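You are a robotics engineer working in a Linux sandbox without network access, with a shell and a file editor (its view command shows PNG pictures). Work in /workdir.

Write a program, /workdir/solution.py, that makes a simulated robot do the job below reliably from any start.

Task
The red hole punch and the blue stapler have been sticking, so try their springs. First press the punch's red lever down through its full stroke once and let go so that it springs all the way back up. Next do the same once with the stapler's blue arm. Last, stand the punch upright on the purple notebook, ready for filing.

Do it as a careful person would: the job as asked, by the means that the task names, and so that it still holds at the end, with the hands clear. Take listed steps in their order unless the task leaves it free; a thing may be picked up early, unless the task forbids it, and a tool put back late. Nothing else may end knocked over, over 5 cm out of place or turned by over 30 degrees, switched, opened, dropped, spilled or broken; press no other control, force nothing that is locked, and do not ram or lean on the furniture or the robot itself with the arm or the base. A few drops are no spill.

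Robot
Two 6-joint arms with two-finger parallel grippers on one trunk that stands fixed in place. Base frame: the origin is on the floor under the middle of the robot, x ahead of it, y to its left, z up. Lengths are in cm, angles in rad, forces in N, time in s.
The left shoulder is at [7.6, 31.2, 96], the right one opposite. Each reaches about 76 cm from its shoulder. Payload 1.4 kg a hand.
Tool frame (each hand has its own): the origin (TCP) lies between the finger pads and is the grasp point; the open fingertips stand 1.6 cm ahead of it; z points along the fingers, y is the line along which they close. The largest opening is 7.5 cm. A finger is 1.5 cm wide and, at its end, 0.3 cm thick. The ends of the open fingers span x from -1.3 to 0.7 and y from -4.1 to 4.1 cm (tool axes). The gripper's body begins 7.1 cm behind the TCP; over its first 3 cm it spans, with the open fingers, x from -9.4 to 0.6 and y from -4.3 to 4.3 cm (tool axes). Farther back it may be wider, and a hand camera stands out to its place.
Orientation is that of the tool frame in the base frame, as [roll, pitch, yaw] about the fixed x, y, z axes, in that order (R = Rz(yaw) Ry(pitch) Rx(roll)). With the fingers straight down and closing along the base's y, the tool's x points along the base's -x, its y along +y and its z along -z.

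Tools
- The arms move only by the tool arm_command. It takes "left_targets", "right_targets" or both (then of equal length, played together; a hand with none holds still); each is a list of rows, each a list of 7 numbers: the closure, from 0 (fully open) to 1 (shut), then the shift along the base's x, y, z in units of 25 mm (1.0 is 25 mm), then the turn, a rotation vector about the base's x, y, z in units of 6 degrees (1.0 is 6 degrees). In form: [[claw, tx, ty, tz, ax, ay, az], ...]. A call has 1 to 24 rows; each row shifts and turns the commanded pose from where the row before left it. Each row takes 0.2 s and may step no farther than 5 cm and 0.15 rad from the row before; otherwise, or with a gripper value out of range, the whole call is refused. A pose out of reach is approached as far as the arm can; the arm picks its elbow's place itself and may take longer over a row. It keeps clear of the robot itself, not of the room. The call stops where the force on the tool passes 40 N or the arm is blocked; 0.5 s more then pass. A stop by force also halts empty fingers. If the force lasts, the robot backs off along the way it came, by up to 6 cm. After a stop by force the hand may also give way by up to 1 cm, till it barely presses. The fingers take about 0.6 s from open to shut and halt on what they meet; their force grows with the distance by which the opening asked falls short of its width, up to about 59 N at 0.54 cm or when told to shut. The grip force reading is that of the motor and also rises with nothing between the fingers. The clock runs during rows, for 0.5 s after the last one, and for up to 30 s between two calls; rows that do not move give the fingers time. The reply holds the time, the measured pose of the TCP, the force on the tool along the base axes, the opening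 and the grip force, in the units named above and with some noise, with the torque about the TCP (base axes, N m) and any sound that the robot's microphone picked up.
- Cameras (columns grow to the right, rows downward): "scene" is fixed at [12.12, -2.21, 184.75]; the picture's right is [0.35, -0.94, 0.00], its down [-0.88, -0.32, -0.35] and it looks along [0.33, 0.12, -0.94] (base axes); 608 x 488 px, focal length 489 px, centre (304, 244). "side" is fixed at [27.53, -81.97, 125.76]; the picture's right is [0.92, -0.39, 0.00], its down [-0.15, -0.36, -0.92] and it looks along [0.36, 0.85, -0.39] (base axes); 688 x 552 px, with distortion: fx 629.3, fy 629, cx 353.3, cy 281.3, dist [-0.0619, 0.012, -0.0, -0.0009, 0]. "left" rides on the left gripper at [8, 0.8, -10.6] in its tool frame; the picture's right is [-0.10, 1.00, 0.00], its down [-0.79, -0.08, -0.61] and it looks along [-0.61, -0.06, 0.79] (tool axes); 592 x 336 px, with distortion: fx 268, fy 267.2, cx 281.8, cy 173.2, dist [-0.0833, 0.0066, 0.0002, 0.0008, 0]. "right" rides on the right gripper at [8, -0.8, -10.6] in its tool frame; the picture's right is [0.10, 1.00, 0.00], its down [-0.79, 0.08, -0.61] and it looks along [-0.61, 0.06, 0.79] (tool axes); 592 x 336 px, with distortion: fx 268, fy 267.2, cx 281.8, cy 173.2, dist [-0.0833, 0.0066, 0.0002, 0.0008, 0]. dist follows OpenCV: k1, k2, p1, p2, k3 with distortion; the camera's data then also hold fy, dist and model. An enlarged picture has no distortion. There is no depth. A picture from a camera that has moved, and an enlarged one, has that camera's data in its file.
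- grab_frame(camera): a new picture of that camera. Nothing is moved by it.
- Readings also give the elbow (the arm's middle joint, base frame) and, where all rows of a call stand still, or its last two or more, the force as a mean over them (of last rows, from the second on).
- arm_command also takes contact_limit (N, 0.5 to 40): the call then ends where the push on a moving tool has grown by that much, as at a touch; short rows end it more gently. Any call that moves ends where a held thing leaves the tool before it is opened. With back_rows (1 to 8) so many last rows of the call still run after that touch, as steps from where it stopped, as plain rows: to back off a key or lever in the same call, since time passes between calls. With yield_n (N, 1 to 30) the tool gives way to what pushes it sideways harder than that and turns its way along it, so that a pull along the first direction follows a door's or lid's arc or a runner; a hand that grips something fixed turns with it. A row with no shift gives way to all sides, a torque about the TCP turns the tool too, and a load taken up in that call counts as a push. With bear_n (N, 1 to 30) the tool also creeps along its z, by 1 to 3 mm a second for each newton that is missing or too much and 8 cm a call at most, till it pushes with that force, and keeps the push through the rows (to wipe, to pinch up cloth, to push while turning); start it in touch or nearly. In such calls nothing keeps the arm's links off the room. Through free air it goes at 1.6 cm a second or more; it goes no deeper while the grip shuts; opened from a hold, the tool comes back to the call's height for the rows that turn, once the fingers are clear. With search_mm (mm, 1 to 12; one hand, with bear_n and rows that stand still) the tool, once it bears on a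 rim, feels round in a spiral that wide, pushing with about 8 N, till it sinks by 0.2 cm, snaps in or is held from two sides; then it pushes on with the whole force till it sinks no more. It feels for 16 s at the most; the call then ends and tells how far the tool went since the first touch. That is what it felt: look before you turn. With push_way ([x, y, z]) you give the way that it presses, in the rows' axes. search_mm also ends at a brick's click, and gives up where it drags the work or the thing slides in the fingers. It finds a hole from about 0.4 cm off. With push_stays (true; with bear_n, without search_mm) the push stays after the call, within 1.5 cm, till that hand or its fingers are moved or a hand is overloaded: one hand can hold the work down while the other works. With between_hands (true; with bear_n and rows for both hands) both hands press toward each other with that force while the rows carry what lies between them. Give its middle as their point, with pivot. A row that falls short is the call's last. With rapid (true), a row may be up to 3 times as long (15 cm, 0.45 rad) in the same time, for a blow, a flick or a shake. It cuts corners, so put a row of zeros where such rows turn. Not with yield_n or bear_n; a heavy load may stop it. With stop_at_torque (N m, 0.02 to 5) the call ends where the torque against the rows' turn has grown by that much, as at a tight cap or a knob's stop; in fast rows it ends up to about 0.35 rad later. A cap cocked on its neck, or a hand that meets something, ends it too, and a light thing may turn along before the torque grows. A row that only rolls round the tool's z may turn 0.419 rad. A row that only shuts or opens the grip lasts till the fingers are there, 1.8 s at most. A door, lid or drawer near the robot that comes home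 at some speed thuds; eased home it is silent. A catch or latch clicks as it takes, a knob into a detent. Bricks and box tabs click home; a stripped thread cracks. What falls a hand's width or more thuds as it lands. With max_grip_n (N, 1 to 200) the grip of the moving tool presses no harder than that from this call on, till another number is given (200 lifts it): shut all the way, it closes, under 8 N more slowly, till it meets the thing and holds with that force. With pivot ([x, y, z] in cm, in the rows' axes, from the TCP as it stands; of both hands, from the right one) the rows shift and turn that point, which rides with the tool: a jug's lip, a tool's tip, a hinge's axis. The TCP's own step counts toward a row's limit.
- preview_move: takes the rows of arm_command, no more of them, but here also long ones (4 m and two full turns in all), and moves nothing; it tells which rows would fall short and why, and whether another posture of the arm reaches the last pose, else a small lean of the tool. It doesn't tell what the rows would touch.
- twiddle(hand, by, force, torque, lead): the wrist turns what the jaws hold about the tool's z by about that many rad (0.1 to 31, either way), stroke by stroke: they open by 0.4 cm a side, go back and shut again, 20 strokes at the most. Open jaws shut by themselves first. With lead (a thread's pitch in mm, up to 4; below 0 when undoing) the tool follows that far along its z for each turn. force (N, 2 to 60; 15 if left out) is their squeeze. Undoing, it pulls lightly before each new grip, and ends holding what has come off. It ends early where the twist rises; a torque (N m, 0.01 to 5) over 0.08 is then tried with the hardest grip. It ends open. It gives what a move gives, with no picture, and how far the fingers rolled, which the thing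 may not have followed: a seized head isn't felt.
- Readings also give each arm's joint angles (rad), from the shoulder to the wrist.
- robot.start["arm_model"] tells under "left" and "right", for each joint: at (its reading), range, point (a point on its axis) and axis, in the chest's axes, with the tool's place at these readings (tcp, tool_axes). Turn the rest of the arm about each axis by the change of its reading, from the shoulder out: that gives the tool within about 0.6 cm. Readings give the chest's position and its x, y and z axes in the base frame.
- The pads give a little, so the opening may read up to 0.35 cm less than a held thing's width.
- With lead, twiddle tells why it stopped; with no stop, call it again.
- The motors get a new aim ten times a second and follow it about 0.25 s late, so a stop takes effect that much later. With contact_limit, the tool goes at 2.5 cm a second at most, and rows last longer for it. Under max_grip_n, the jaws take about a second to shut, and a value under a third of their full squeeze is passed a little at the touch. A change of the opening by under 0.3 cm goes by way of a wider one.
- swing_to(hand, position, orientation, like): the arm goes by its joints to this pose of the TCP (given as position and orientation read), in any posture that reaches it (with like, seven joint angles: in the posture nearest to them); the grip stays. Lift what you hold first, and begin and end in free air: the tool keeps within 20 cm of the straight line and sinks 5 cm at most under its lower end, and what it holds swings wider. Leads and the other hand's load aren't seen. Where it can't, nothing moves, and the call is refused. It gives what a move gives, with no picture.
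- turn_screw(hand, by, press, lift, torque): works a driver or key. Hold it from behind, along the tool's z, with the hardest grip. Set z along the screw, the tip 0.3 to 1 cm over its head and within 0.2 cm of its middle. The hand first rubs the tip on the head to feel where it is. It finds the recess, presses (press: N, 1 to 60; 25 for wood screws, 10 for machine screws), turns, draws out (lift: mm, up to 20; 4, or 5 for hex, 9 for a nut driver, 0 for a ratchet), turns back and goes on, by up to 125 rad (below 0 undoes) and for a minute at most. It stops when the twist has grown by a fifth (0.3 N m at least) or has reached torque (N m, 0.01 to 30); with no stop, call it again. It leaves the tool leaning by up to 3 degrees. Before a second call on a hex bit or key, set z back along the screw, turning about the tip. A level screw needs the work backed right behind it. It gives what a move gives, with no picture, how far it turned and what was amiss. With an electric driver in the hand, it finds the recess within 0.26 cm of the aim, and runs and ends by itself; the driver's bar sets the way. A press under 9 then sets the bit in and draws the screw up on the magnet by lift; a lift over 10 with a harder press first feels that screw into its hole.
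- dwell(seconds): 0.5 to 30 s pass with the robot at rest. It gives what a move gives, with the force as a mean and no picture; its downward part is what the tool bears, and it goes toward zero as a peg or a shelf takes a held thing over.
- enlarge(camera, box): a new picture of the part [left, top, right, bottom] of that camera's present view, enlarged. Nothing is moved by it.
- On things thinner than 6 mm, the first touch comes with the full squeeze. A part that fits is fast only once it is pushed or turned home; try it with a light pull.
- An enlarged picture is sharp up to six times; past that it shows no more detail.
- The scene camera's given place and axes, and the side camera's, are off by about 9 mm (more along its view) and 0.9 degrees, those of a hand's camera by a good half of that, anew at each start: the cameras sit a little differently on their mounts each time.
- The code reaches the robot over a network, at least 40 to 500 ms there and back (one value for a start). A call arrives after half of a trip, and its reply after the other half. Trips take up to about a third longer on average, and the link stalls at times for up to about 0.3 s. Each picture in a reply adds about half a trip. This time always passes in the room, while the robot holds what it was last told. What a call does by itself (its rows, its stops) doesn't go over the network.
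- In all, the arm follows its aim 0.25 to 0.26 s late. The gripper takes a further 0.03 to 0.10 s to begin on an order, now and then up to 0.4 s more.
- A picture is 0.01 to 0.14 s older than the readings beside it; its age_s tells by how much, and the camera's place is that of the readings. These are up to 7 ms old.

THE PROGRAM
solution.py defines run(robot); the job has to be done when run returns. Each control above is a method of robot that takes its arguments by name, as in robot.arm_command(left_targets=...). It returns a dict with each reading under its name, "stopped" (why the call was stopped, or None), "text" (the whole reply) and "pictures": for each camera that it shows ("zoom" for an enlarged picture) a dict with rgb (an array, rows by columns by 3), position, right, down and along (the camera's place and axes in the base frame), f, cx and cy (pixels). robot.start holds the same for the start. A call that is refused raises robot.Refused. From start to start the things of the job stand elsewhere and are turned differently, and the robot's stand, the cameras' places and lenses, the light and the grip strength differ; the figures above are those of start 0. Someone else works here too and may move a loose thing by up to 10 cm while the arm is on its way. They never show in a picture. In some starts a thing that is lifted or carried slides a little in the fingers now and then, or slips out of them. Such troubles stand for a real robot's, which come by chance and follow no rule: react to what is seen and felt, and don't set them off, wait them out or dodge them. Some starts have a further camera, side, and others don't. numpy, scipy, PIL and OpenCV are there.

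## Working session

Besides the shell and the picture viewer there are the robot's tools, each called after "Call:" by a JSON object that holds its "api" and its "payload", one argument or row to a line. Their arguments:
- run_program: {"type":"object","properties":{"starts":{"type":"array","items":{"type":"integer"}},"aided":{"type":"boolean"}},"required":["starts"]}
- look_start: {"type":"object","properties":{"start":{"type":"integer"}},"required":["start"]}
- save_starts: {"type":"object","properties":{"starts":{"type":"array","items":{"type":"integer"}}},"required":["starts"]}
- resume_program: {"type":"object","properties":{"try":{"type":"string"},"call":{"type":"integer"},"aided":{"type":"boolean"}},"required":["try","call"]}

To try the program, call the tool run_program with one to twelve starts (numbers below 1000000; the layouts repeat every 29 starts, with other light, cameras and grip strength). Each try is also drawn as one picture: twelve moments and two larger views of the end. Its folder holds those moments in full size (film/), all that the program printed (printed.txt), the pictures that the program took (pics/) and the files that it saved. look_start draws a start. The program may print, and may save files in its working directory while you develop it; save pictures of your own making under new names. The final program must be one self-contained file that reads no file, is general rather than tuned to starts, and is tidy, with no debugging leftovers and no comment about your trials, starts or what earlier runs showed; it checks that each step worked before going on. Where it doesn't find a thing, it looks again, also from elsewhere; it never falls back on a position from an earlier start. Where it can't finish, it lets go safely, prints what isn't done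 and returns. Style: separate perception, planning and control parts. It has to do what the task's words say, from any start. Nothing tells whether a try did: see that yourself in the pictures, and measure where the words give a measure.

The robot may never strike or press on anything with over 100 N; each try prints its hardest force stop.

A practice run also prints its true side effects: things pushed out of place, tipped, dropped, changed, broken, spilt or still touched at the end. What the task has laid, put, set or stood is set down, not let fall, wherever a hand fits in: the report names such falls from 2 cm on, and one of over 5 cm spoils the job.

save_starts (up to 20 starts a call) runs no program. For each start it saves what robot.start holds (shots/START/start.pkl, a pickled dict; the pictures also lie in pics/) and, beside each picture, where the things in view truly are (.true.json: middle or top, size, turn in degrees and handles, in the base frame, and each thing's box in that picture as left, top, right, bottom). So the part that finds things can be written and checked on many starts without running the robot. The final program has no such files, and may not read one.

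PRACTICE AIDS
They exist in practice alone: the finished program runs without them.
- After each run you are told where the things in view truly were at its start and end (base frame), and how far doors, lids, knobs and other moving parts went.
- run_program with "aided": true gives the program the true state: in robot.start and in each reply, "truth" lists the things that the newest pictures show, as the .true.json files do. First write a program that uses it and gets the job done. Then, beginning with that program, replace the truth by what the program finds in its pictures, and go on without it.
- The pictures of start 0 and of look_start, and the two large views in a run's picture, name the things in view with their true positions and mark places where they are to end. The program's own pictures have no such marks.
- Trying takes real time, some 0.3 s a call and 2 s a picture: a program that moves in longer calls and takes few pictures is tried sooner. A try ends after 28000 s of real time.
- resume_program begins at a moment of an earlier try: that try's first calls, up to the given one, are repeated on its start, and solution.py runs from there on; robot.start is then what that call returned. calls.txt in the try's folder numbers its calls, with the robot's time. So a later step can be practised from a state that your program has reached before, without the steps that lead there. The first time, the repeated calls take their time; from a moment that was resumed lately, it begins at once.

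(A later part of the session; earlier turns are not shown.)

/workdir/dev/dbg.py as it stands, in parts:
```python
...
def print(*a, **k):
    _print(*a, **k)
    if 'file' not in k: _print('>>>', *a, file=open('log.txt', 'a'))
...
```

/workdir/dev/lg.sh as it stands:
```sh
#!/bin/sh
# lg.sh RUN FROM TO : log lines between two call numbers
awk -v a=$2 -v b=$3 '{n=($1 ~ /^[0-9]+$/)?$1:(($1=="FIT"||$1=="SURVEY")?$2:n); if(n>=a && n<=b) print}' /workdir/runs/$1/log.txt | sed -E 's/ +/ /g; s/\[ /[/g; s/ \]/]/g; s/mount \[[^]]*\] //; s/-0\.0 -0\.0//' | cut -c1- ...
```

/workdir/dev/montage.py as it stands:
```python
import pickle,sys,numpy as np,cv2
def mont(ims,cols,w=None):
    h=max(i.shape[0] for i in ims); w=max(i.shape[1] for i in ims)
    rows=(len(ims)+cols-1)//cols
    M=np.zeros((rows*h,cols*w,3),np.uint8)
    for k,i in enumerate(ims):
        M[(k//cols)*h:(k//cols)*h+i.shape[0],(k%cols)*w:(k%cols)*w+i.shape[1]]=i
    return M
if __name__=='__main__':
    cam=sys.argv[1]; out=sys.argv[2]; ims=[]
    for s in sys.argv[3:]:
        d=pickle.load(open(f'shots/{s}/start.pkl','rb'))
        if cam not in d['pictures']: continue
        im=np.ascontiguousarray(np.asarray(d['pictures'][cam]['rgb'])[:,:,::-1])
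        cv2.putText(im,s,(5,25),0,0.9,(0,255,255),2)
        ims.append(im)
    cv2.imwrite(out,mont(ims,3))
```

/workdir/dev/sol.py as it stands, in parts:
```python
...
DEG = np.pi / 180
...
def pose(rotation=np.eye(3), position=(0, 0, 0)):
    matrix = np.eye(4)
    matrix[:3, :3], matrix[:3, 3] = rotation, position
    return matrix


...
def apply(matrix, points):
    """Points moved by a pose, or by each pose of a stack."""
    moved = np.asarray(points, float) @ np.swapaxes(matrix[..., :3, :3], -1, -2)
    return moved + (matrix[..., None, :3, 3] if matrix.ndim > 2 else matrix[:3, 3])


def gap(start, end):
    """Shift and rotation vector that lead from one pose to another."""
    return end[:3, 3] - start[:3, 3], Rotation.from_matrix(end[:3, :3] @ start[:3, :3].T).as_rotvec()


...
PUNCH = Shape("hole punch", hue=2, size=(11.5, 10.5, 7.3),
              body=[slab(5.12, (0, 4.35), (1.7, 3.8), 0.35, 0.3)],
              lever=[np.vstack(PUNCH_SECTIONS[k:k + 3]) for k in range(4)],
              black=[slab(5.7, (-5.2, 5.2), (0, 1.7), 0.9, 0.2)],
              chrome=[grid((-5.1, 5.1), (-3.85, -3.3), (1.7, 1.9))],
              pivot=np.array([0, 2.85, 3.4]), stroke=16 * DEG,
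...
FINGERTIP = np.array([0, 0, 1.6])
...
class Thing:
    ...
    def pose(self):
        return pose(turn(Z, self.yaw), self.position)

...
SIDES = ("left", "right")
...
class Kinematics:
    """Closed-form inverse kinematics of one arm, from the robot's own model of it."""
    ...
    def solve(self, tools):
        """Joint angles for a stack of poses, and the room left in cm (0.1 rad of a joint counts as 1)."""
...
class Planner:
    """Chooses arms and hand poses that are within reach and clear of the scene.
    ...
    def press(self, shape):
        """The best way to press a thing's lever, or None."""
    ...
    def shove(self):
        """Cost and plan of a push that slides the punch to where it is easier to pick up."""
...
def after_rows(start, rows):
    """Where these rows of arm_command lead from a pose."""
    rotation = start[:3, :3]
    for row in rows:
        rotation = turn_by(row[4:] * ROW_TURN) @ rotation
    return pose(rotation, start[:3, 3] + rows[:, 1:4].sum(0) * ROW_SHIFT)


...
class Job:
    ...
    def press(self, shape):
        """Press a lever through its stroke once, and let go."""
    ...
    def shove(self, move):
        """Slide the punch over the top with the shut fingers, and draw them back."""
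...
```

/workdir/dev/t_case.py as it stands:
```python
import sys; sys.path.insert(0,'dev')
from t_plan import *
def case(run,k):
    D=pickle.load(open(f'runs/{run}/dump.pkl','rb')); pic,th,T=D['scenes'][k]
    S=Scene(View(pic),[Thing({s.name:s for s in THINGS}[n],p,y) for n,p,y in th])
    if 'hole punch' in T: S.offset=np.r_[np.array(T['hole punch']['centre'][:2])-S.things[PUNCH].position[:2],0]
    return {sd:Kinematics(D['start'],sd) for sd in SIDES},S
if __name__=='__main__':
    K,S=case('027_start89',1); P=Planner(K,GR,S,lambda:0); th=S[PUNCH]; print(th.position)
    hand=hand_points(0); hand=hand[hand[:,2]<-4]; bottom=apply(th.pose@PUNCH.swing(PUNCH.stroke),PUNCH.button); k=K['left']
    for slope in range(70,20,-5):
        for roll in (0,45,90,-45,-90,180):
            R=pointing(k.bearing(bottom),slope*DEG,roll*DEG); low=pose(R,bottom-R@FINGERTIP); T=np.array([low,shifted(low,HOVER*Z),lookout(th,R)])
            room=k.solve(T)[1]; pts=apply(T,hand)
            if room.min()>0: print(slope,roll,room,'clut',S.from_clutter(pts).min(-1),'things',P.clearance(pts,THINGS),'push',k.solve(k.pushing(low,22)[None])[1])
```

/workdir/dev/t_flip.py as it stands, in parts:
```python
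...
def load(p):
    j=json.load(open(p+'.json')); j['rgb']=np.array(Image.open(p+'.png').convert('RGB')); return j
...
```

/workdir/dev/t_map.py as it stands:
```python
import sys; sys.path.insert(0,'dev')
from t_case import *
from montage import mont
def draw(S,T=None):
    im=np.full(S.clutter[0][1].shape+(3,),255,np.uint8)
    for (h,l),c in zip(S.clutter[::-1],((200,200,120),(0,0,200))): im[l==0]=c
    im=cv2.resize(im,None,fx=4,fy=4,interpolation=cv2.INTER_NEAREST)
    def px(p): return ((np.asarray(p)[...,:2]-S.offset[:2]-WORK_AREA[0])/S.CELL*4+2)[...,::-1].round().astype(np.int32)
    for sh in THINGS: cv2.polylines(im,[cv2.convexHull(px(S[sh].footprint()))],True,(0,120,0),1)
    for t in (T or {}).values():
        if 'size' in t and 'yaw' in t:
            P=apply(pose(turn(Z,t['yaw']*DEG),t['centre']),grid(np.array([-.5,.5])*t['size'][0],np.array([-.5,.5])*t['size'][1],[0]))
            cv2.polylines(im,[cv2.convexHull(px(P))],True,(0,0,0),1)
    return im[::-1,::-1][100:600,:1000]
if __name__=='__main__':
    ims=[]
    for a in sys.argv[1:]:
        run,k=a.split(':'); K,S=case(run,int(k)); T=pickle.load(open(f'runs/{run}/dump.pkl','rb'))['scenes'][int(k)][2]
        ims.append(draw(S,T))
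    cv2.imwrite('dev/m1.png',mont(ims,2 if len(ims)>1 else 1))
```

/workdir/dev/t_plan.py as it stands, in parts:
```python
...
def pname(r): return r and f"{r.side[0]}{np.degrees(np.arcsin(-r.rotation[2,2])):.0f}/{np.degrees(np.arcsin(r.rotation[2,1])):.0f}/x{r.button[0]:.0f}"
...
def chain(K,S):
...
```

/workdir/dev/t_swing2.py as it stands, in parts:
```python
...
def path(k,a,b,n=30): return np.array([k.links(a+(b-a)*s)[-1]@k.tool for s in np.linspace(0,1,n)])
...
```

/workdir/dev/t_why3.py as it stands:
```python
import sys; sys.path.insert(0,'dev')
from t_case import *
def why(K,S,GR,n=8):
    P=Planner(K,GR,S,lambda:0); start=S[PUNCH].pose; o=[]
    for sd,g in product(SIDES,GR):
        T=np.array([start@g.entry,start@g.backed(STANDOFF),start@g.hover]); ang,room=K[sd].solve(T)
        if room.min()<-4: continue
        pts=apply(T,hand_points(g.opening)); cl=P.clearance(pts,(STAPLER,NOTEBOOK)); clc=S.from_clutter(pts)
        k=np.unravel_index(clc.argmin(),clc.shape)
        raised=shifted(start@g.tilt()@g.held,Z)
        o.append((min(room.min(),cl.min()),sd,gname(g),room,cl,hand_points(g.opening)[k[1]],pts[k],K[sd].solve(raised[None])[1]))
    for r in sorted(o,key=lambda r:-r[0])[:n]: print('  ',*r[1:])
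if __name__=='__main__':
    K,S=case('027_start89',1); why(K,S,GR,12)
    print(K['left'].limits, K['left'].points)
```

```bash
cd /workdir && cat dev/t_plan.py; cat dev/dbg.py
```

```text
import sys,pickle,json,glob,time; sys.path.insert(0,'dev')
from sol import *
np.set_printoptions(precision=1,suppress=True,linewidth=200)
GR=lever_grasps()
def gname(g):
    a=g.held[:3,0]*np.sign(g.held[2,1]); return f"d{np.degrees(np.arctan2(-a[1],-a[0])):.0f}/m{g.steepness/DEG:.0f}/{'u' if g.held[2,1]>0 else 'n'}{g.depth}"
def pname(r): return r and f"{r.side[0]}{np.degrees(np.arcsin(-r.rotation[2,2])):.0f}/{np.degrees(np.arcsin(r.rotation[2,1])):.0f}/x{r.button[0]:.0f}"
def scene_of(i):
    s=pickle.load(open(f'shots/{i}/start.pkl','rb')); T={a['name']:a for a in json.load(open(f'shots/{i}/pics/000_scene.true.json'))['things']}
    v=View(s['pictures']['scene']); th=[locate(v,spot(v,sh)) for sh in THINGS]; S=Scene(v,th)
    S.offset=np.r_[np.array(T['hole punch']['centre'][:2])-th[0].position[:2],0]
    return {sd:Kinematics(s,sd) for sd in SIDES},S
def chain(K,S):
    out=[]; keep=S.things[PUNCH]
    for k in range(5):
        t=Planner(K,GR,S,lambda:0).next_move()
        if not t: out.append('NONE'); break
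        if isinstance(t,Shove):
            g=S[PUNCH].pose@shoved(apply(t.touch,FINGERTIP),t.shift); R=(S[PUNCH].pose@t.touch)[:3,:3]
            out.append(f"{t.side[0]} SHOVE {apply(t.touch,FINGERTIP)[:2]} {t.shift[:2]} sl{np.degrees(np.arcsin(-R[2,2])):.0f} r{R[2,1]:.1f} ->{g[:2,3]} b{wrap(yaw_of(g)+np.pi/2)/DEG:.0f}")
            S.things[PUNCH]=Thing(PUNCH,g[:3,3]-S.offset,yaw_of(g)); continue
        g=t.goal; yaw=np.arctan2(g[1,0],g[0,0]); fin=g[2,3]>81
        rows=sum(int(np.ceil(max(np.linalg.norm(gap(a,b)[0])/4.5,np.linalg.norm(gap(a,b)[1])/0.145))) for a,b in zip(t.way,t.way[1:]))
        out.append(f"{t.side[0]} {gname(t.grasp)} ->"+('NB' if fin else f"{g[:2,3]}")+f" b{wrap(yaw+np.pi/2)/DEG:.0f} h{t.way[-1][2,3]-86.7:.0f}"+(f' rows{rows}' if rows>20 else ''))
        if fin: break
        S.things[PUNCH]=Thing(PUNCH,g[:3,3]-S.offset,yaw)
    S.things[PUNCH]=keep
    return ' | '.join(out)
if __name__=='__main__':
    print(len(GR))
    for g in GR: assert np.abs((g.tilt()@g.held)[:3,:3]-g.entry[:3,:3]).max()<1e-6
    for i in (list(map(int,sys.argv[1:])) or range(1,15)):
        K,S=scene_of(i); t0=time.time(); P=Planner(K,GR,S,lambda:0); o=[]
        for sh in (PUNCH,STAPLER):
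            r=P.press(sh); o.append(pname(r))
        t1=time.time(); p=S[PUNCH]
        print(i,*o,p.position[:2],f'b{wrap(p.yaw+np.pi/2)/DEG:.0f}:',chain(K,S),f'{t1-t0:.1f}s {time.time()-t1:.1f}s')


# ---- development hooks
import pickle, traceback
np.set_printoptions(precision=2, suppress=True, linewidth=220)
_D = {'n': 0, 'fits': [], 'truth': {}, 'scenes': [], 'start': None}
def log(*a):
    with open('log.txt', 'a') as f: print(*a, file=f)
_print = print
def print(*a, **k):
    _print(*a, **k)
    if 'file' not in k: _print('>>>', *a, file=open('log.txt', 'a'))
def _tr():
    T = _D['truth']; o = []
    if 'hole punch' in T: t = T['hole punch']; o.append(f"P{t['centre']} y{t['yaw']:.0f} t{t['tilt']}")
    if 'hole punch' in T and 'hole punch lever' in T and T['hole punch']['tilt']:
        l = T['hole punch lever']; v = np.array(l['centre']) - T['hole punch']['centre']; a = np.array(l['axis']); f = np.array([-a[1], a[0], 0])
        o.append(f"(far_down {np.degrees(np.arctan2(v @ f, v[2]) - np.arctan2(-1.03, 3.9)):.0f} side {np.degrees(np.arcsin(a[2])):.0f})")
    for n in ('hole punch lever', 'stapler arm'):
        if n in T: o.append(str(T[n]['now']))
    return ' '.join(o)
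_call = Rig.call
def call(self, control, **kw):
    _D['n'] += 1
    r = _call(self, control, **kw)
    _D['truth'].update({t['name']: t for t in r.get('truth', [])})
    if r.get('pictures'): _D['pic'] = list(r['pictures'].values())[0]
    if control in ('arm_command', 'swing_to'):
        sd = kw.get('hand') or ('left' if 'left_targets' in kw else 'right')
        d = np.sum(kw[sd + '_targets'], 0)[1:4] * 2.5 if control == 'arm_command' else 'swing'
        _D.setdefault('moves', []).append((_D['n'], control, sd, kw, {k[len(sd) + 1:]: v for k, v in r.items() if k.startswith(sd)}, r['stopped']))
        log(' ', _D['n'], sd[0], d, '->', np.array(r[sd + '_position']), 'F', np.array(r.get(sd + '_mean force', r[sd + '_wrist_force'])).round(1), 'w', r[sd + '_gripper_width'], f'sl{np.degrees(np.arcsin(-Rotation.from_euler("xyz", r[sd + "_orientation"]).as_matrix()[2, 2])):.0f}', _tr(), (r['stopped'] or '')[28:90])
    return r
Rig.call = call
_vinit = View.__init__
def vinit(self, picture, tool=None, opening=0.0, shift=(0, 0, 0)):
    _vinit(self, picture, tool, opening, shift); self.args = (picture, tool, opening, np.array(shift))
View.__init__ = vinit
def _true(sh):
    T = _D['truth']
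    try:
        if sh is PUNCH: t = T['hole punch']; return np.r_[t['centre'][:2], t['foot_top_z'][0]], t['yaw']
        if sh is STAPLER:
            t = T['stapler arm']; a = np.array(t['axis']); y = np.array([-a[1], a[0], 0]); return np.r_[(np.array(t['pivot']) - 5.9 * y)[:2], 80], np.degrees(np.arctan2(a[1], a[0]))
        t = T['notebook']; return np.r_[t['centre'][:2], 80], t['yaw']
    except KeyError: return None
_fit = Outline.fit
def fit(self, guess, spread):
    f = _fit(self, guess, spread)
    if self.view.tool is not None:
        t = _true(f.shape)
        log('FIT', _D['n'], f.shape.name, f.position, f'yaw {f.yaw/DEG:.1f} ang {f.angle/DEG:.1f} skew', f.skew / DEG, f'm {f.match:.2f} c {f.cost:.0f} mount', self.view.args[3], 'd', f.position - guess.position, *(('ERR', f.position - t[0], round(wrap(f.yaw - t[1] * DEG) / DEG, 1)) if t else ()))
        _D['fits'].append(dict(n=_D['n'], name=f.shape.name, guess=(guess.position, guess.yaw, guess.angle, guess.skew), spread=tuple(spread), found=(f.position, f.yaw, f.angle, f.skew), true=t, truth=dict(_D['truth'])))
    return f
Outline.fit = fit
_look = Arm.look
def look(self):
    v = _look(self); _D.setdefault('views', {})[_D['n']] = v.args; return v
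Arm.look = look
_survey = Job.survey
def survey(self, *a):
    s = _survey(self, *a)
    log('SURVEY', _D['n'], *[f'{sh.name} {s[sh].position} y{s[sh].yaw/DEG:.0f} m{s[sh].match:.2f};' for sh in s.things], 'off', s.offset, 'front', s.front)
    return s
Job.survey = survey
_sinit = Scene.__init__
def sinit(self, view, things, offset):
    _sinit(self, view, things, offset); _D['scenes'].append((view.args[0], [(t.shape.name, t.position, t.yaw) for t in things], dict(_D['truth'])))
Scene.__init__ = sinit
def gname(g):
    a = g.held[:3, 0] * np.sign(g.held[2, 1]); return f"d{np.degrees(np.arctan2(-a[1],-a[0])):.0f}/m{g.steepness/DEG:.0f}/{'u' if g.held[2,1]>0 else 'n'}{g.depth}"
_plan = required
def required(*a):
    t = _plan(*a)
    if isinstance(t, Transfer):
        g = t.goal; log('PLAN', t.side, gname(t.grasp), 'final' if g[2, 3] > 81 else 'aside', g[:3, 3], f'yaw {np.degrees(np.arctan2(g[1,0],g[0,0])):.0f} h {t.way[-1][2,3]-86.7:.1f}')
    elif isinstance(t, Shove):
        g = shoved(apply(t.touch, FINGERTIP), t.shift); log('PLAN', t.side, 'SHOVE at', apply(t.touch, FINGERTIP), 'by', t.shift, f'slope {np.degrees(np.arcsin(-t.touch[2,2])):.0f} y_z {t.touch[2,1]:.1f} expect', g[:2, 3], f'{yaw_of(g)/DEG:.0f}')
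    elif isinstance(t, np.ndarray): log('PLAN new goal', t[:3, 3])
    else: log('PLAN', t.side, f'slope {np.degrees(np.arcsin(-t.rotation[2,2])):.0f} y_z {t.rotation[2,1]:.2f} x{t.button[0]:.0f}')
    return t
_run = run
def run(robot):
    _D['truth'].update({t['name']: t for t in robot.start.get('truth', [])})
    _D['start'] = {k: v for k, v in robot.start.items()}
    try: _run(robot)
    except Exception as e: log(traceback.format_exc()); _print("CRASH", repr(e))
    finally: _D.pop('pic', None); pickle.dump(_D, open('dump.pkl', 'wb'))
```

View /workdir/runs/042_start292/film.png

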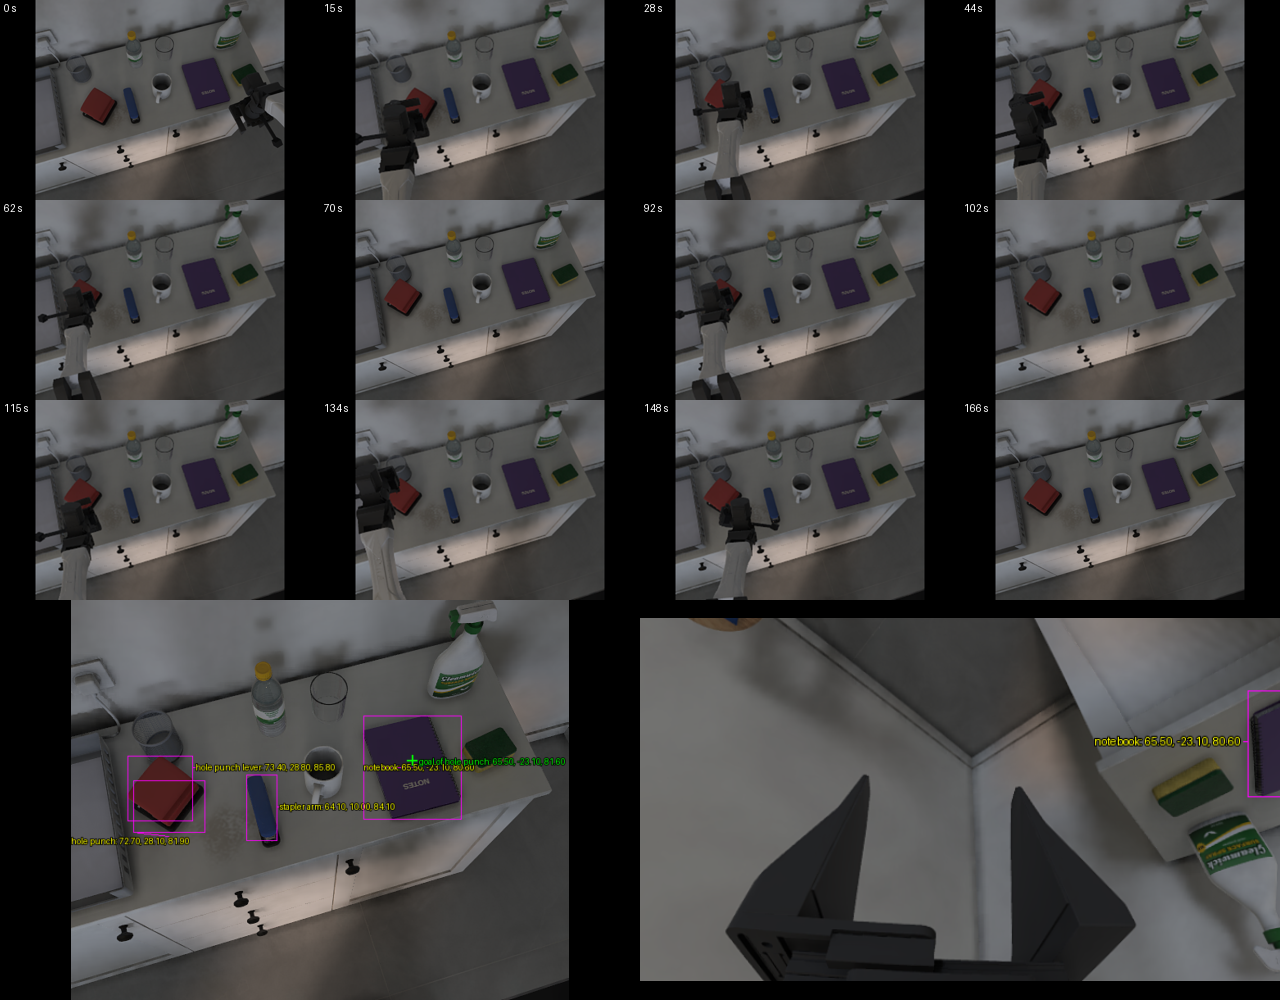

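```bash
cd /workdir && cat > dev/t_292.py <<'E'
import sys; sys.path.insert(0,'dev')
from t_why3 import *
K,S=case('042_start292',1); print(S[PUNCH].position, S[PUNCH].yaw/DEG)
why(K,S,GR,10)
P=Planner(K,GR,S,lambda:0)
print(pname(P.press(PUNCH)))
t0=time.time(); print(chain(K,S), time.time()-t0)
c,s=P.shove(); print(c, s and (apply(s.touch,FINGERTIP), s.shift))
E
python3 dev/t_292.py; python3 dev/t_map.py 042_start292:1
```

```text
[72.4 27.9 80. ] 134.74763649033673
   left d136/m55/n2.2 [ 7.  11.8 11.9] [0.4 2.1 4. ] [-2.5  6.7 -5.9] [65.1 36.4 87.3] [4.5]
   left d136/m55/n1.3 [ 7.9 11.6 11.9] [0.4 2.3 4.1] [-2.6  4.5 -0.9] [69.5 36.5 86.6] [5.2]
   left d136/m55/n1.75 [ 7.5 11.7 11.9] [0.4 2.2 4.1] [-2.5  6.7 -5.9] [64.6 36.4 87.4] [4.9]
   left d121/m55/n1.75 [4.1 8.5 9.3] [0.2 1.9 4.7] [-1.9  6.1 -4.6] [66.8 36.7 87.2] [1.5]
   left d105/m35/n2.2 [3.7 8.  9. ] [0.  0.2 3.5] [-2.5  5.9 -7.1] [66.3 39.5 86.2] [2.2]
   left d105/m35/n1.75 [4.  8.3 9.3] [0.  0.2 3.7] [-2.5  5.8 -7.1] [65.9 39.6 86.4] [2.5]
   left d105/m35/n1.3 [4.4 8.6 9.6] [0.  0.5 3.9] [-2.5  5.6 -7.1] [65.6 39.8 86.7] [2.8]
   left d105/m45/n2.2 [1.8 5.6 6.2] [0.  0.8 4.4] [ 0.7  6.5 -7.1] [64.5 36.8 86.2] [-0.2]
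   left d105/m45/n1.75 [2.2 6.  6.5] [0.  0.8 4.7] [ 0.7  6.3 -7.1] [64.2 36.8 86.4] [0.]
   left d105/m45/n1.3 [2.6 6.3 6.8] [0.  0.8 5. ] [ 0.7  6.1 -7.1] [63.8 36.9 86.7] [0.3]
l45/45/x0
l d136/m55/n2.2 ->[60.4 23.9] b-105 h10 | l d90/m35/n2.2 ->NB b-100 h16 13.370388269424438
inf None
```

```bash
cd /workdir && grep -n "^ *\(39\|40\) " runs/042_start292/calls.txt | cut -c1-900; python3 - <<'E'
import pickle
D=pickle.load(open('runs/042_start292/dump.pkl','rb'))
for m in D['moves']:
    if m[0] in (36,37,38,39,40,61,62): print(m[0], len(m[3]['left_targets']), m[5], m[4]['joint angles'], m[4]['torque'])
E
grep -h "PLAN.*slope" runs/0[34]*/log.txt | grep -v SHOVE | sort | uniq -c | sort -k5,5n | head -60; grep -l "stalled in its push" runs/*/log.txt
```

```text
39:39 62.0 s arm_command
40:40 63.3 s arm_command
36 2 None [0.056, 0.976, 0.0, 1.065, 0.333, 1.632, -1.527] [0.06, -0.08, 0.0]
37 1 None [0.054, 0.974, 0.0, 1.1, 0.283, 1.634, -1.527] [-0.08, 0.0, -0.03]
38 1 None [0.056, 0.974, 0.0, 1.103, 0.281, 1.634, -1.529] [0.04, -0.02, -0.07]
39 1 None [0.054, 0.976, 0.0, 1.107, 0.276, 1.634, -1.529] [0.03, -0.02, 0.03]
40 1 stopped in row 1 (left hand): the arm was blocked (hand on something outside); the commanded pose is now the measured one [0.054, 0.977, 0.0, 1.108, 0.216, 1.646, -1.541] [0.04, -0.14, -0.01]
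61 1 None [0.049, 1.0, 0.0, 1.042, 0.33, 1.621, -1.532] [0.0, -0.03, -0.04]
62 1 stopped in row 1 (left hand): the arm was blocked (hand on something outside); the commanded pose is now the measured one [0.047, 0.998, 0.0, 1.037, 0.304, 1.63, -1.538] [-0.01, -0.07, 0.02]
      1 PLAN left slope 40 y_z -0.54 x2
      3 PLAN left slope 45 y_z 0.71 x2
      2 PLAN left slope 50 y_z 0.00 x0
      2 PLAN left slope 55 y_z 0.00 x-2
      5 PLAN left slope 55 y_z 0.57 x0
     12 PLAN left slope 55 y_z 0.00 x0
      1 PLAN left slope 60 y_z -0.50 x0
      4 PLAN left slope 60 y_z 0.50 x0
     25 PLAN left slope 60 y_z 0.00 x0
     31 PLAN left slope 65 y_z 0.00 x0
      1 PLAN left slope 70 y_z 0.24 x0
     15 PLAN left slope 70 y_z 0.00 x0
      9 PLAN left slope 75 y_z 0.00 x0
      2 PLAN left slope 80 y_z 0.00 x0
runs/029_start94/log.txt
runs/042_start292/log.txt
```

```bash
cd /workdir && cat > dev/t_lag.py <<'E'
import sys; sys.path.insert(0,'dev')
from sol import *
import pickle,glob,re
np.set_printoptions(precision=2,suppress=True,linewidth=200)
def lags(run):
    D=pickle.load(open(f'{run}/dump.pkl','rb')); K={s:Kinematics(D['start'],s) for s in SIDES}
    cmd={s:pose(Rotation.from_euler('xyz',D['start'][s+'_orientation']).as_matrix(),D['start'][s+'_position']) for s in SIDES}
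    out=[]; last={}
    for n,c,sd,kw,r,st in D['moves']:
        now=pose(Rotation.from_euler('xyz',r['orientation']).as_matrix(),r['position'])
        if c=='swing_to': cmd[sd]=pose(Rotation.from_euler('xyz',kw['orientation']).as_matrix(),kw['position'])
        else: cmd[sd]=after_rows(cmd[sd],np.array(kw[sd+'_targets']))
        ref=last.get(sd,now) if st else now
        s,w=gap(ref,cmd[sd]); q=K[sd].solve(np.array([ref,cmd[sd]]))[0]
        out.append((n,sd,s,np.linalg.norm(w)/DEG,q[1]-q[0],r['gripper_width'],r['wrist_force'],np.degrees(np.arcsin(-ref[2,2])),bool(st),ref[:3,3]))
        if st: cmd[sd]=now
        last[sd]=now
    return out
if __name__=='__main__':
  for run in sorted(glob.glob('runs/04[0-2]_*'))+['runs/029_start94']:
    try: o=lags(run)
    except Exception as e: print(run,e); continue
    P=[r for r in o if r[5]<0.2 and r[2][2]<-4]
    groups=[]
    for r in P:
        if groups and r[0]-groups[-1][-1][0]<3: groups[-1].append(r)
        else: groups.append([r])
    for g in groups:
        r=g[-1]
        if r[7]<62 or r[8]: print(run[5:],r[0],r[1][0],r[9],f'sl{r[7]:.0f}',r[2],f'|{np.linalg.norm(r[2]):.1f}| rot{r[3]:.1f}',r[4],r[6],'STOP' if r[8] else '')
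E
python3 dev/t_lag.py
```

```text
042_start232 68 l [53.76  5.94 85.26] sl61 [-4.08  2.12 -5.34] |7.1| rot11.9 [0.   0.07 0.05 0.09 0.01 0.  ] [3.8, -1.2, 12.0] 
042_start253 27 l [64.89 29.07 85.66] sl60 [-5.98  0.35 -9.29] |11.1| rot16.7 [-0.01  0.12  0.05  0.12 -0.06  0.01] [-8.0, -1.6, 15.3] 
042_start292 40 l [71.   31.88 87.14] sl45 [-4.42  0.17 -8.53] |9.6| rot13.8 [-0.01  0.08  0.05  0.11 -0.03  0.02] [-1.7, -0.7, 1.3] STOP
042_start292 62 l [71.4  32.07 87.32] sl46 [-4.34 -0.16 -7.65] |8.8| rot13.7 [-0.    0.07  0.04  0.13 -0.03  0.02] [1.6, 0.0, 1.3] STOP
042_start292 86 l [71.52 31.97 87.45] sl46 [-4.29 -0.27 -7.35] |8.5| rot12.7 [ 0.    0.05  0.06  0.1  -0.02  0.02] [-0.1, -0.8, 0.8] STOP
042_start292 108 l [71.84 31.48 87.44] sl40 [-4.49 -0.12 -7.32] |8.6| rot13.4 [-0.    0.05  0.06  0.12 -0.01 -0.02] [-0.1, 0.0, 0.3] STOP
042_start293 51 l [53.4   9.96 86.28] sl61 [-4.17  1.78 -5.06] |6.8| rot11.7 [0.   0.06 0.05 0.09 0.01 0.  ] [1.7, -1.8, 11.5] 
042_start296 51 l [52.76  5.6  85.76] sl58 [-4.39  2.28 -5.48] |7.4| rot12.8 [0.   0.07 0.05 0.11 0.01 0.  ] [-0.6, 0.1, 10.0] 
042_start297 115 l [57.8   5.21 85.81] sl53 [-4.56  2.24 -6.5 ] |8.3| rot13.9 [ 0.    0.08  0.04  0.12  0.01 -0.  ] [3.4, -2.0, 12.0] 
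042_start301 53 l [58.48 10.26 85.62] sl60 [-4.44  1.67 -5.9 ] |7.6| rot12.6 [0.   0.07 0.05 0.09 0.   0.  ] [-7.7, 3.5, 9.7] 
042_start305 53 l [53.41  5.35 85.8 ] sl58 [-4.37  2.29 -5.54] |7.4| rot12.7 [0.   0.07 0.05 0.1  0.   0.  ] [4.3, -1.8, 10.9] 
042_start310 25 l [62.27 21.43 85.93] sl58 [-6.07  0.95 -8.55] |10.5| rot16.5 [0.   0.11 0.07 0.11 0.01 0.  ] [-0.4, -0.1, 17.7] 
042_start311 26 l [64.03 29.14 85.98] sl56 [-6.15  0.07 -8.88] |10.8| rot16.7 [-0.    0.12  0.06  0.11 -0.01 -0.  ] [-8.9, -0.4, 17.0] 
029_start94 35 l [64.93 25.17 86.76] sl50 [-6.04  0.47 -9.44] |11.2| rot16.3 [ 0.    0.11  0.08  0.1  -0.01 -0.  ] [-4.9, 0.9, 18.9] 
029_start94 53 l [64.57 25.3  86.75] sl49 [-6.02  0.51 -9.35] |11.1| rot15.9 [ 0.    0.11  0.08  0.09 -0.   -0.  ] [-6.3, 0.7, 17.4] 
```

View /workdir/dev/m1.png

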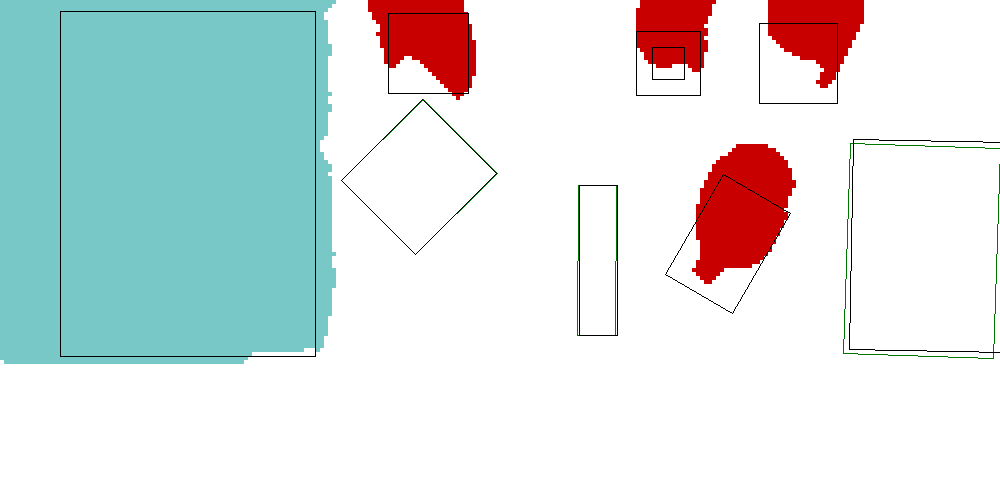

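```bash
cd /workdir && sh dev/lg.sh 029_start94 20 58 170; python3 - <<'E'
import pickle
D=pickle.load(open('runs/042_start292/dump.pkl','rb'))
for n,t in D['scenes'][1][2].items(): print(n,{k:v for k,v in t.items() if k in('centre','size','yaw','top','foot_top_z')})
E
```

```text
 20 l [-2.99 1.72 5.21] -> [65.74 24.98 91.1] F [1.1 -0.5 -2.6] w 0.0 sl53 P[69.2, 24.6, 81.9] y-115 t0  
 21 l [-0.01 0.11 0.03] -> [65.75 25.12 91.74] F [11.6 -1.6 1.4] w 0.0 sl50 P[69.2, 24.6, 81.9] y-115 t0  
 22 l [-0.02 -0.03 -0.61] -> [65.64 25.17 91.07] F [2.1 0.1 0.1] w 0.0 sl50 P[69.2, 24.6, 81.9] y-115 t0  
 23 l [0.06 -0.06 -0.8] -> [65.83 25.12 90.69] F [5.8 -1. 1.3] w 0.0 sl50 P[69.2, 24.6, 81.9] y-115 t0  
 24 l [-0.08 -0.02 -0.8] -> [65.55 25.17 89.44] F [6.8 -1.3 0.3] w 0.0 sl50 P[69.2, 24.6, 81.9] y-115 t0  
 25 l [0.13 -0.06 -0.8] -> [65.86 25.11 89.31] F [4.1 -0.6 0.8] w 0.0 sl49 P[69.2, 24.6, 81.9] y-115 t0  
TRY 0.8
 26 l [-2.61 0.21 -3.82] -> [65.5 25.1 88.9] F [5.6 -1.1 4.4] w 0.0 sl50 P[69.1, 24.6, 81.9] y-115 t0 2.0 -0.0 
 tip [-0.38 -0.01 -0.43] lag 3.0 4.9
 27 l [-0.9 0.03 -1.11] -> [65.33 25.1 88.35] F [-3.6 0.4 3.6] w 0.0 sl51 P[69.1, 24.6, 81.9] y-115 t0 6.0 -0.0 
 tip [-0.55 -0.01 -0.98] lag 3.8 6.3
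 28 l [-0.72 0.04 -1.22] -> [65.48 25.02 88.2] F [5.8 -0.8 7.] w 0.0 sl50 P[69.1, 24.6, 81.9] y-115 t0 6.6 -0.0 
 tip [-0.38 -0.1 -1.11] lag 5.2 8.6
 29 l [-1.18 0.03 -1.81] -> [65.25 24.99 87.87] F [0. -0.4 8.9] w 0.0 sl50 P[69.1, 24.6, 81.9] y-115 t0 8.6 -0.0 
 tip [-0.63 -0.13 -1.46] lag 7.0 11.5
 30 l [-0.84 0.02 -0.94] -> [65.05 25.01 87.42] F [4.8 -0.3 11.6] w 0.0 sl50 P[69.1, 24.6, 81.9] y-115 t0 12.4 -0.0 
 tip [-0.83 -0.1 -1.9] lag 7.7 13.0
 31 l [-0.27 0.05 -0.76] -> [64.94 25.05 87.1] F [1.5 -0.9 11.] w 0.0 sl50 P[69.1, 24.6, 81.9] y-115 t0 14.7 -0.0 
 tip [-0.94 -0.06 -2.22] lag 8.2 13.1
 32 l [-0.06 0.05 -0.58] -> [64.94 25.05 87.] F [4.3 -0.3 12.5] w 0.0 sl50 P[69.1, 24.6, 81.9] y-115 t0 15.7 -0.0 
 tip [-0.93 -0.06 -2.32] lag 8.6 13.5
 33 l [0.09 0.03 -0.87] -> [64.97 25.13 86.88] F [-4.2 -0.4 14.3] w 0.0 sl50 P[69.1, 24.6, 81.9] y-115 t0 15.9 -0.0 
 tip [-0.9 0.02 -2.44] lag 9.2 13.5
 34 l [-0.97 0.16 -1.39] -> [64.93 25.1 86.77] F [-7.7 -0.7 16.] w 0.0 sl50 P[69.2, 24.6, 81.9] y-115 t0 16.0 -0.0 
 tip [-0.94 -0.01 -2.55] lag 10.8 15.7
 35 l [-0.26 -0.01 -0.34] -> [64.93 25.17 86.76] F [-4.9 0.9 18.9] w 0.0 sl50 P[69.2, 24.6, 81.9] y-115 t0 16.0 -0.0 
 tip [-0.94 0.06 -2.56] lag 11.2 16.3
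 36 l [7.64 -0.56 15.81] -> [66.04 25.17 93.1] F [-13.5 1.3 -2.4] w 0.0 sl51 P[69.2, 24.6, 81.9] y-115 t0  
 37 l [-1.11 -0.06 -1.97] -> [64.98 25.26 90.17] F [13.3 -1.4 1.6] w 0.0 sl51 P[69.2, 24.6, 81.9] y-115 t0  
 38 l [-0.05 -0.15 0.96] -> [64.57 25.17 90.29] F [12.7 -0.2 0.6] w 0.0 sl51 P[69.2, 24.6, 81.9] y-115 t0  
 39 l [0.36 -0.06 0.84] -> [64.94 25.07 91.21] F [12.7 -1. 0.] w 0.0 sl50 P[69.2, 24.6, 81.9] y-115 t0  
 40 l [-0.01 0.02 -0.8] -> [64.87 25.15 90.49] F [8.7 -0.9 0.6] w 0.0 sl50 P[69.2, 24.6, 81.9] y-115 t0  
 41 l [0.04 -0.03 -0.8] -> [64.89 25.15 89.88] F [7. -1. 1.1] w 0.0 sl50 P[69.2, 24.6, 81.9] y-115 t0  
 42 l [0.03 -0.03 -0.8] -> [65.12 25.09 89.67] F [6.4 -0.3 1.2] w 0.0 sl49 P[69.2, 24.6, 81.9] y-115 t0  
 43 l [-0.14 0.01 -0.8] -> [65.48 25.06 89.3] F [8.1 -1.3 1.4] w 0.0 sl48 P[69.2, 24.6, 81.9] y-115 t0  
TRY 1.6
 44 l [-2.07 0.43 -3.47] -> [65.01 25.06 88.97] F [4. -0.2 4.] w 0.0 sl50 P[69.2, 24.6, 81.9] y-115 t0 2.0 -0.0 
 tip [-0.5 -0. -0.36] lag 3.0 4.6
 45 l [-1.03 0.04 -1.03] -> [64.95 25.11 88.51] F [9. -0.4 5.] w 0.0 sl49 P[69.2, 24.6, 81.9] y-115 t0 5.4 -0.0 
 tip [-0.55 0.05 -0.8] lag 4.1 6.7
 46 l [-0.6 0.09 -1.13] -> [64.95 25.05 88.15] F [8.9 -1.2 7.7] w 0.0 sl49 P[69.2, 24.6, 81.9] y-115 t0 8.0 -0.0 
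 tip [-0.54 -0.01 -1.16] lag 5.0 8.4
 47 l [-0.56 -0.02 -1.03] -> [64.83 25.15 87.9] F [-3.8 -0.2 7.] w 0.0 sl49 P[69.2, 24.6, 81.9] y-115 t0 9.1 -0.0 
 tip [-0.66 0.08 -1.41] lag 5.9 9.8
 48 l [-1.38 0.2 -1.76] -> [64.72 25.26 87.57] F [5.5 -1.4 10.3] w 0.0 sl49 P[69.2, 24.6, 81.9] y-115 t0 11.3 -0.0 
 tip [-0.78 0.2 -1.75] lag 7.8 12.7
 49 l [-0.14 0.12 -0.63] -> [64.61 25.28 87.16] F [2.8 -0.3 10.8] w 0.0 sl49 P[69.2, 24.6, 81.9] y-115 t0 14.5 -0.0 
 tip [-0.89 0.22 -2.16] lag 8.0 12.7
 50 l [-0.23 0.04 -0.74] -> [64.57 25.3 86.93] F [2.8 -0.4 13.] w 0.0 sl49 P[69.2, 24.6, 81.9] y-115 t0 16.0 -0.0 
 tip [-0.92 0.24 -2.38] lag 8.6 13.3
 51 l [0.12 0.04 -0.9] -> [64.6 25.31 86.86] F [-2.8 -0.8 15.4] w 0.0 sl49 P[69.2, 24.6, 81.9] y-115 t0 16.0 -0.0 
 tip [-0.89 0.25 -2.45] lag 9.2 13.1
 52 l [-0.96 0.09 -1.34] -> [64.58 25.29 86.78] F [-4.2 0.2 17.] w 0.0 sl49 P[69.2, 24.6, 81.9] y-115 t0 16.0 -0.0 
 tip [-0.91 0.23 -2.53] lag 10.8 15.5
 53 l [-0.23 0. -0.32] -> [64.57 25.3 86.75] F [-6.3 0.7 17.4] w 0.0 sl49 P[69.2, 24.6, 81.9] y-115 t0 16.0 -0.0 
 tip [-0.92 0.23 -2.56] lag 11.1 15.9
 54 l [7.98 -0.73 15.73] -> [65.93 25.27 93.18] F [-12.7 0.9 -3.2] w 0.0 sl51 P[69.2, 24.6, 81.9] y-115 t0  
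hole punch lever {'centre': [73.1, 28.7, 85.8]}
stapler arm {'centre': [64.1, 10.0, 84.1]}
hole punch {'centre': [72.4, 27.9, 81.9], 'size': [11.5, 10.5, 3.8], 'yaw': 135.0, 'foot_top_z': [80.0, 83.8]}
notebook {'centre': [65.5, -23.1, 80.6], 'size': [15.5, 21.0, 1.3], 'yaw': 89.0, 'foot_top_z': [80.0, 81.3]}
sponge {'centre': [63.7, -40.0, 81.6]}
mug {'centre': [65.7, -3.0, 84.7], 'size': [11.6, 7.8, 9.5], 'yaw': 150.0, 'foot_top_z': [80.0, 89.5]}
spray bottle {'centre': [81.7, -38.0, 93.5], 'size': [11.1, 5.8, 27.0], 'yaw': -90.0, 'foot_top_z': [80.0, 107.0]}
spray bottle trigger {'centre': [81.7, -34.3, 102.5]}
stapler {'centre': [64.0, 10.0, 81.6], 'size': [15.0, 3.8, 3.2], 'yaw': 0.0, 'foot_top_z': [80.0, 83.2]}
pencil pot {'centre': [84.7, 27.0, 84.9], 'size': [8.0, 8.0, 9.8], 'yaw': 0.0, 'foot_top_z': [80.0, 89.8]}
lid {'centre': [83.7, 3.0, 101.0], 'size': [3.2, 3.2, 1.3], 'yaw': -90.0, 'foot_top_z': [100.3, 101.6]}
paper tray {'centre': [71.7, 51.0, 83.2], 'size': [25.5, 34.5, 6.5], 'yaw': -90.0, 'foot_top_z': [80.0, 86.5]}
blank sheet of paper {'centre': [71.7, 51.0, 80.4]}
desk lamp plug {'centre': [93.8, 36.0, 97.0], 'size': [3.6, 4.0, 4.3], 'yaw': -90.0, 'foot_top_z': [95.0, 99.0]}
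water bottle {'centre': [83.7, 3.0, 90.6], 'size': [6.4, 6.4, 21.3], 'yaw': -90.0, 'foot_top_z': [80.0, 101.3]}
top sideboard drawer {'centre': [66.1, 20.0, 63.0]}
desk lamp cord {'centre': [91.2, 48.7, 82.4]}
tumbler {'centre': [83.7, -10.0, 84.6], 'size': [8.0, 7.8, 9.2], 'yaw': 0.0, 'foot_top_z': [80.0, 89.2]}
```

```bash
cd /workdir && cat > dev/t_blk.py <<'E'
import sys; sys.path.insert(0,'dev')
from t_lag import *
from collections import Counter
C=Counter()
for run in sorted(glob.glob('runs/0*')):
    try: D=pickle.load(open(f'{run}/dump.pkl','rb')); o=lags(run)
    except Exception as e: continue
    for m,r,prev in zip(D['moves'],o,[o[0]]+o):
        if m[5]:
            C[re.sub(r'\d+','N',m[5])[:130]]+=1
            if 'blocked' in m[5] and r[5]<0.2: print(run[5:],r[0],r[1][0],r[9],f'sl{r[7]:.0f}',r[2],f'|{np.linalg.norm(r[2]):.1f}| rot{r[3]:.1f}',r[4],'prevF',prev[6],len(m[3].get(r[1]+'_targets',[])))
for k,v in C.most_common(): print(v,k)
E
python3 dev/t_blk.py
```

```text
013_start2 25 l [69.2  25.62 84.31] sl40 [-6.27 -0.38 -8.47] |10.5| rot15.6 [ 0.01  0.05  0.1   0.12  0.   -0.04] prevF [9.0, 0.5, 6.3] 3
013_start2 31 l [68.91 25.42 86.56] sl25 [-3.61 -0.82 -6.4 ] |7.4| rot8.9 [ 0.01  0.04  0.09  0.02 -0.01 -0.  ] prevF [6.2, 2.4, 6.0] 3
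013_start2 68 l [63.66 27.21 85.31] sl40 [-6.07  0.2  -8.75] |10.7| rot16.1 [-0.    0.1   0.06  0.12 -0.01  0.  ] prevF [-0.8, -1.3, 11.1] 3
013_start2 75 l [64.45 27.79 85.46] sl25 [-4.56  0.2  -6.26] |7.7| rot11.2 [-0.    0.03  0.09  0.08 -0.   -0.  ] prevF [6.8, 0.5, 6.0] 3
014_start2 26 l [68.32 25.12 85.49] sl54 [ -7.36   0.04 -12.08] |14.1| rot19.9 [ 0.01  0.14  0.07  0.13  0.04 -0.02] prevF [-12.5, 2.3, 18.6] 1
014_start2 28 l [69.25 24.82 87.6 ] sl50 [ -7.05  -0.12 -12.76] |14.6| rot20.3 [ 0.02  0.14  0.07  0.13  0.06 -0.02] prevF [-4.1, 1.2, 2.1] 5
021_start2 24 l [68.18 25.27 85.72] sl55 [ -5.84   0.02 -10.13] |11.7| rot16.7 [ 0.01  0.12  0.05  0.12  0.04 -0.02] prevF [1.1, 1.0, 15.2] 1
029_start94 19 l [67.38 24.21 87.76] sl48 [-47.53  23.18   4.82] |53.1| rot56.6 [-0.75 -0.85  1.06  0.71  0.14 -0.68] prevF [5.1, -0.9, 8.9] 1
042_start292 40 l [71.   31.88 87.14] sl45 [-4.42  0.17 -8.53] |9.6| rot13.8 [-0.01  0.08  0.05  0.11 -0.03  0.02] prevF [2.6, 0.7, 6.6] 1
042_start292 62 l [71.4  32.07 87.32] sl46 [-4.34 -0.16 -7.65] |8.8| rot13.7 [-0.    0.07  0.04  0.13 -0.03  0.02] prevF [8.3, -0.9, 5.2] 1
042_start292 86 l [71.52 31.97 87.45] sl46 [-4.29 -0.27 -7.35] |8.5| rot12.7 [ 0.    0.05  0.06  0.1  -0.02  0.02] prevF [-1.7, 0.7, 5.4] 1
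042_start292 108 l [71.84 31.48 87.44] sl40 [-4.49 -0.12 -7.32] |8.6| rot13.4 [-0.    0.05  0.06  0.12 -0.01 -0.02] prevF [9.8, -0.1, 4.7] 2
40 stopped in row N (left hand): the arm was blocked; the commanded pose is now the measured one
16 stopped in row N (right hand): the arm was blocked; the commanded pose is now the measured one
12 stopped in row N (left hand): the arm was blocked (hand on something outside); the commanded pose is now the measured one
8 stopped in row N (left hand): the held thing left the tool; the commanded pose is now the measured one
1 stopped in row N (left hand): the force on the tool passed its limit at N N (the readings are from after the stop); the commanded 
```

```bash
cd /workdir && python3 - <<'E'
from PIL import Image
import glob
fs=['00_0s','04_62s','06_92s','10_148s']
ims=[Image.open(f'runs/042_start292/film/{f}.png') for f in fs]; print(ims[0].size)
W=Image.new('RGB',(1400,1000))
boxes=[(420,150,608,400),(0,150,230,400),(0,150,230,400),(60,150,290,400)]
for k,(im,b) in enumerate(zip(ims,boxes)):
    s=im.size[0]/608; W.paste(im.crop([int(v*s) for v in b]).resize((int((b[2]-b[0])*2),500),Image.LANCZOS).point(lambda v:min(255,v*2)),((k%2)*700,(k//2)*500))
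W.save('dev/m1.png')
E
ls runs/042_start292/pics | head -40
```

```text
(640, 400)
000_left.json
000_left.png
000_right.json
000_right.png
000_scene.json
000_scene.png
000_side.json
000_side.png
006_scene.json
006_scene.png
007_zoom.json
007_zoom.png
011_left.json
011_left.png
015_left.json
015_left.png
021_left.json
021_left.png
028_scene.json
028_scene.png
029_zoom.json
029_zoom.png
033_left.json
033_left.png
037_left.json
037_left.png
043_left.json
043_left.png
056_scene.json
056_scene.png
057_zoom.json
057_zoom.png
061_left.json
061_left.png
065_left.json
065_left.png
071_left.json
071_left.png
083_scene.json
083_scene.png
```

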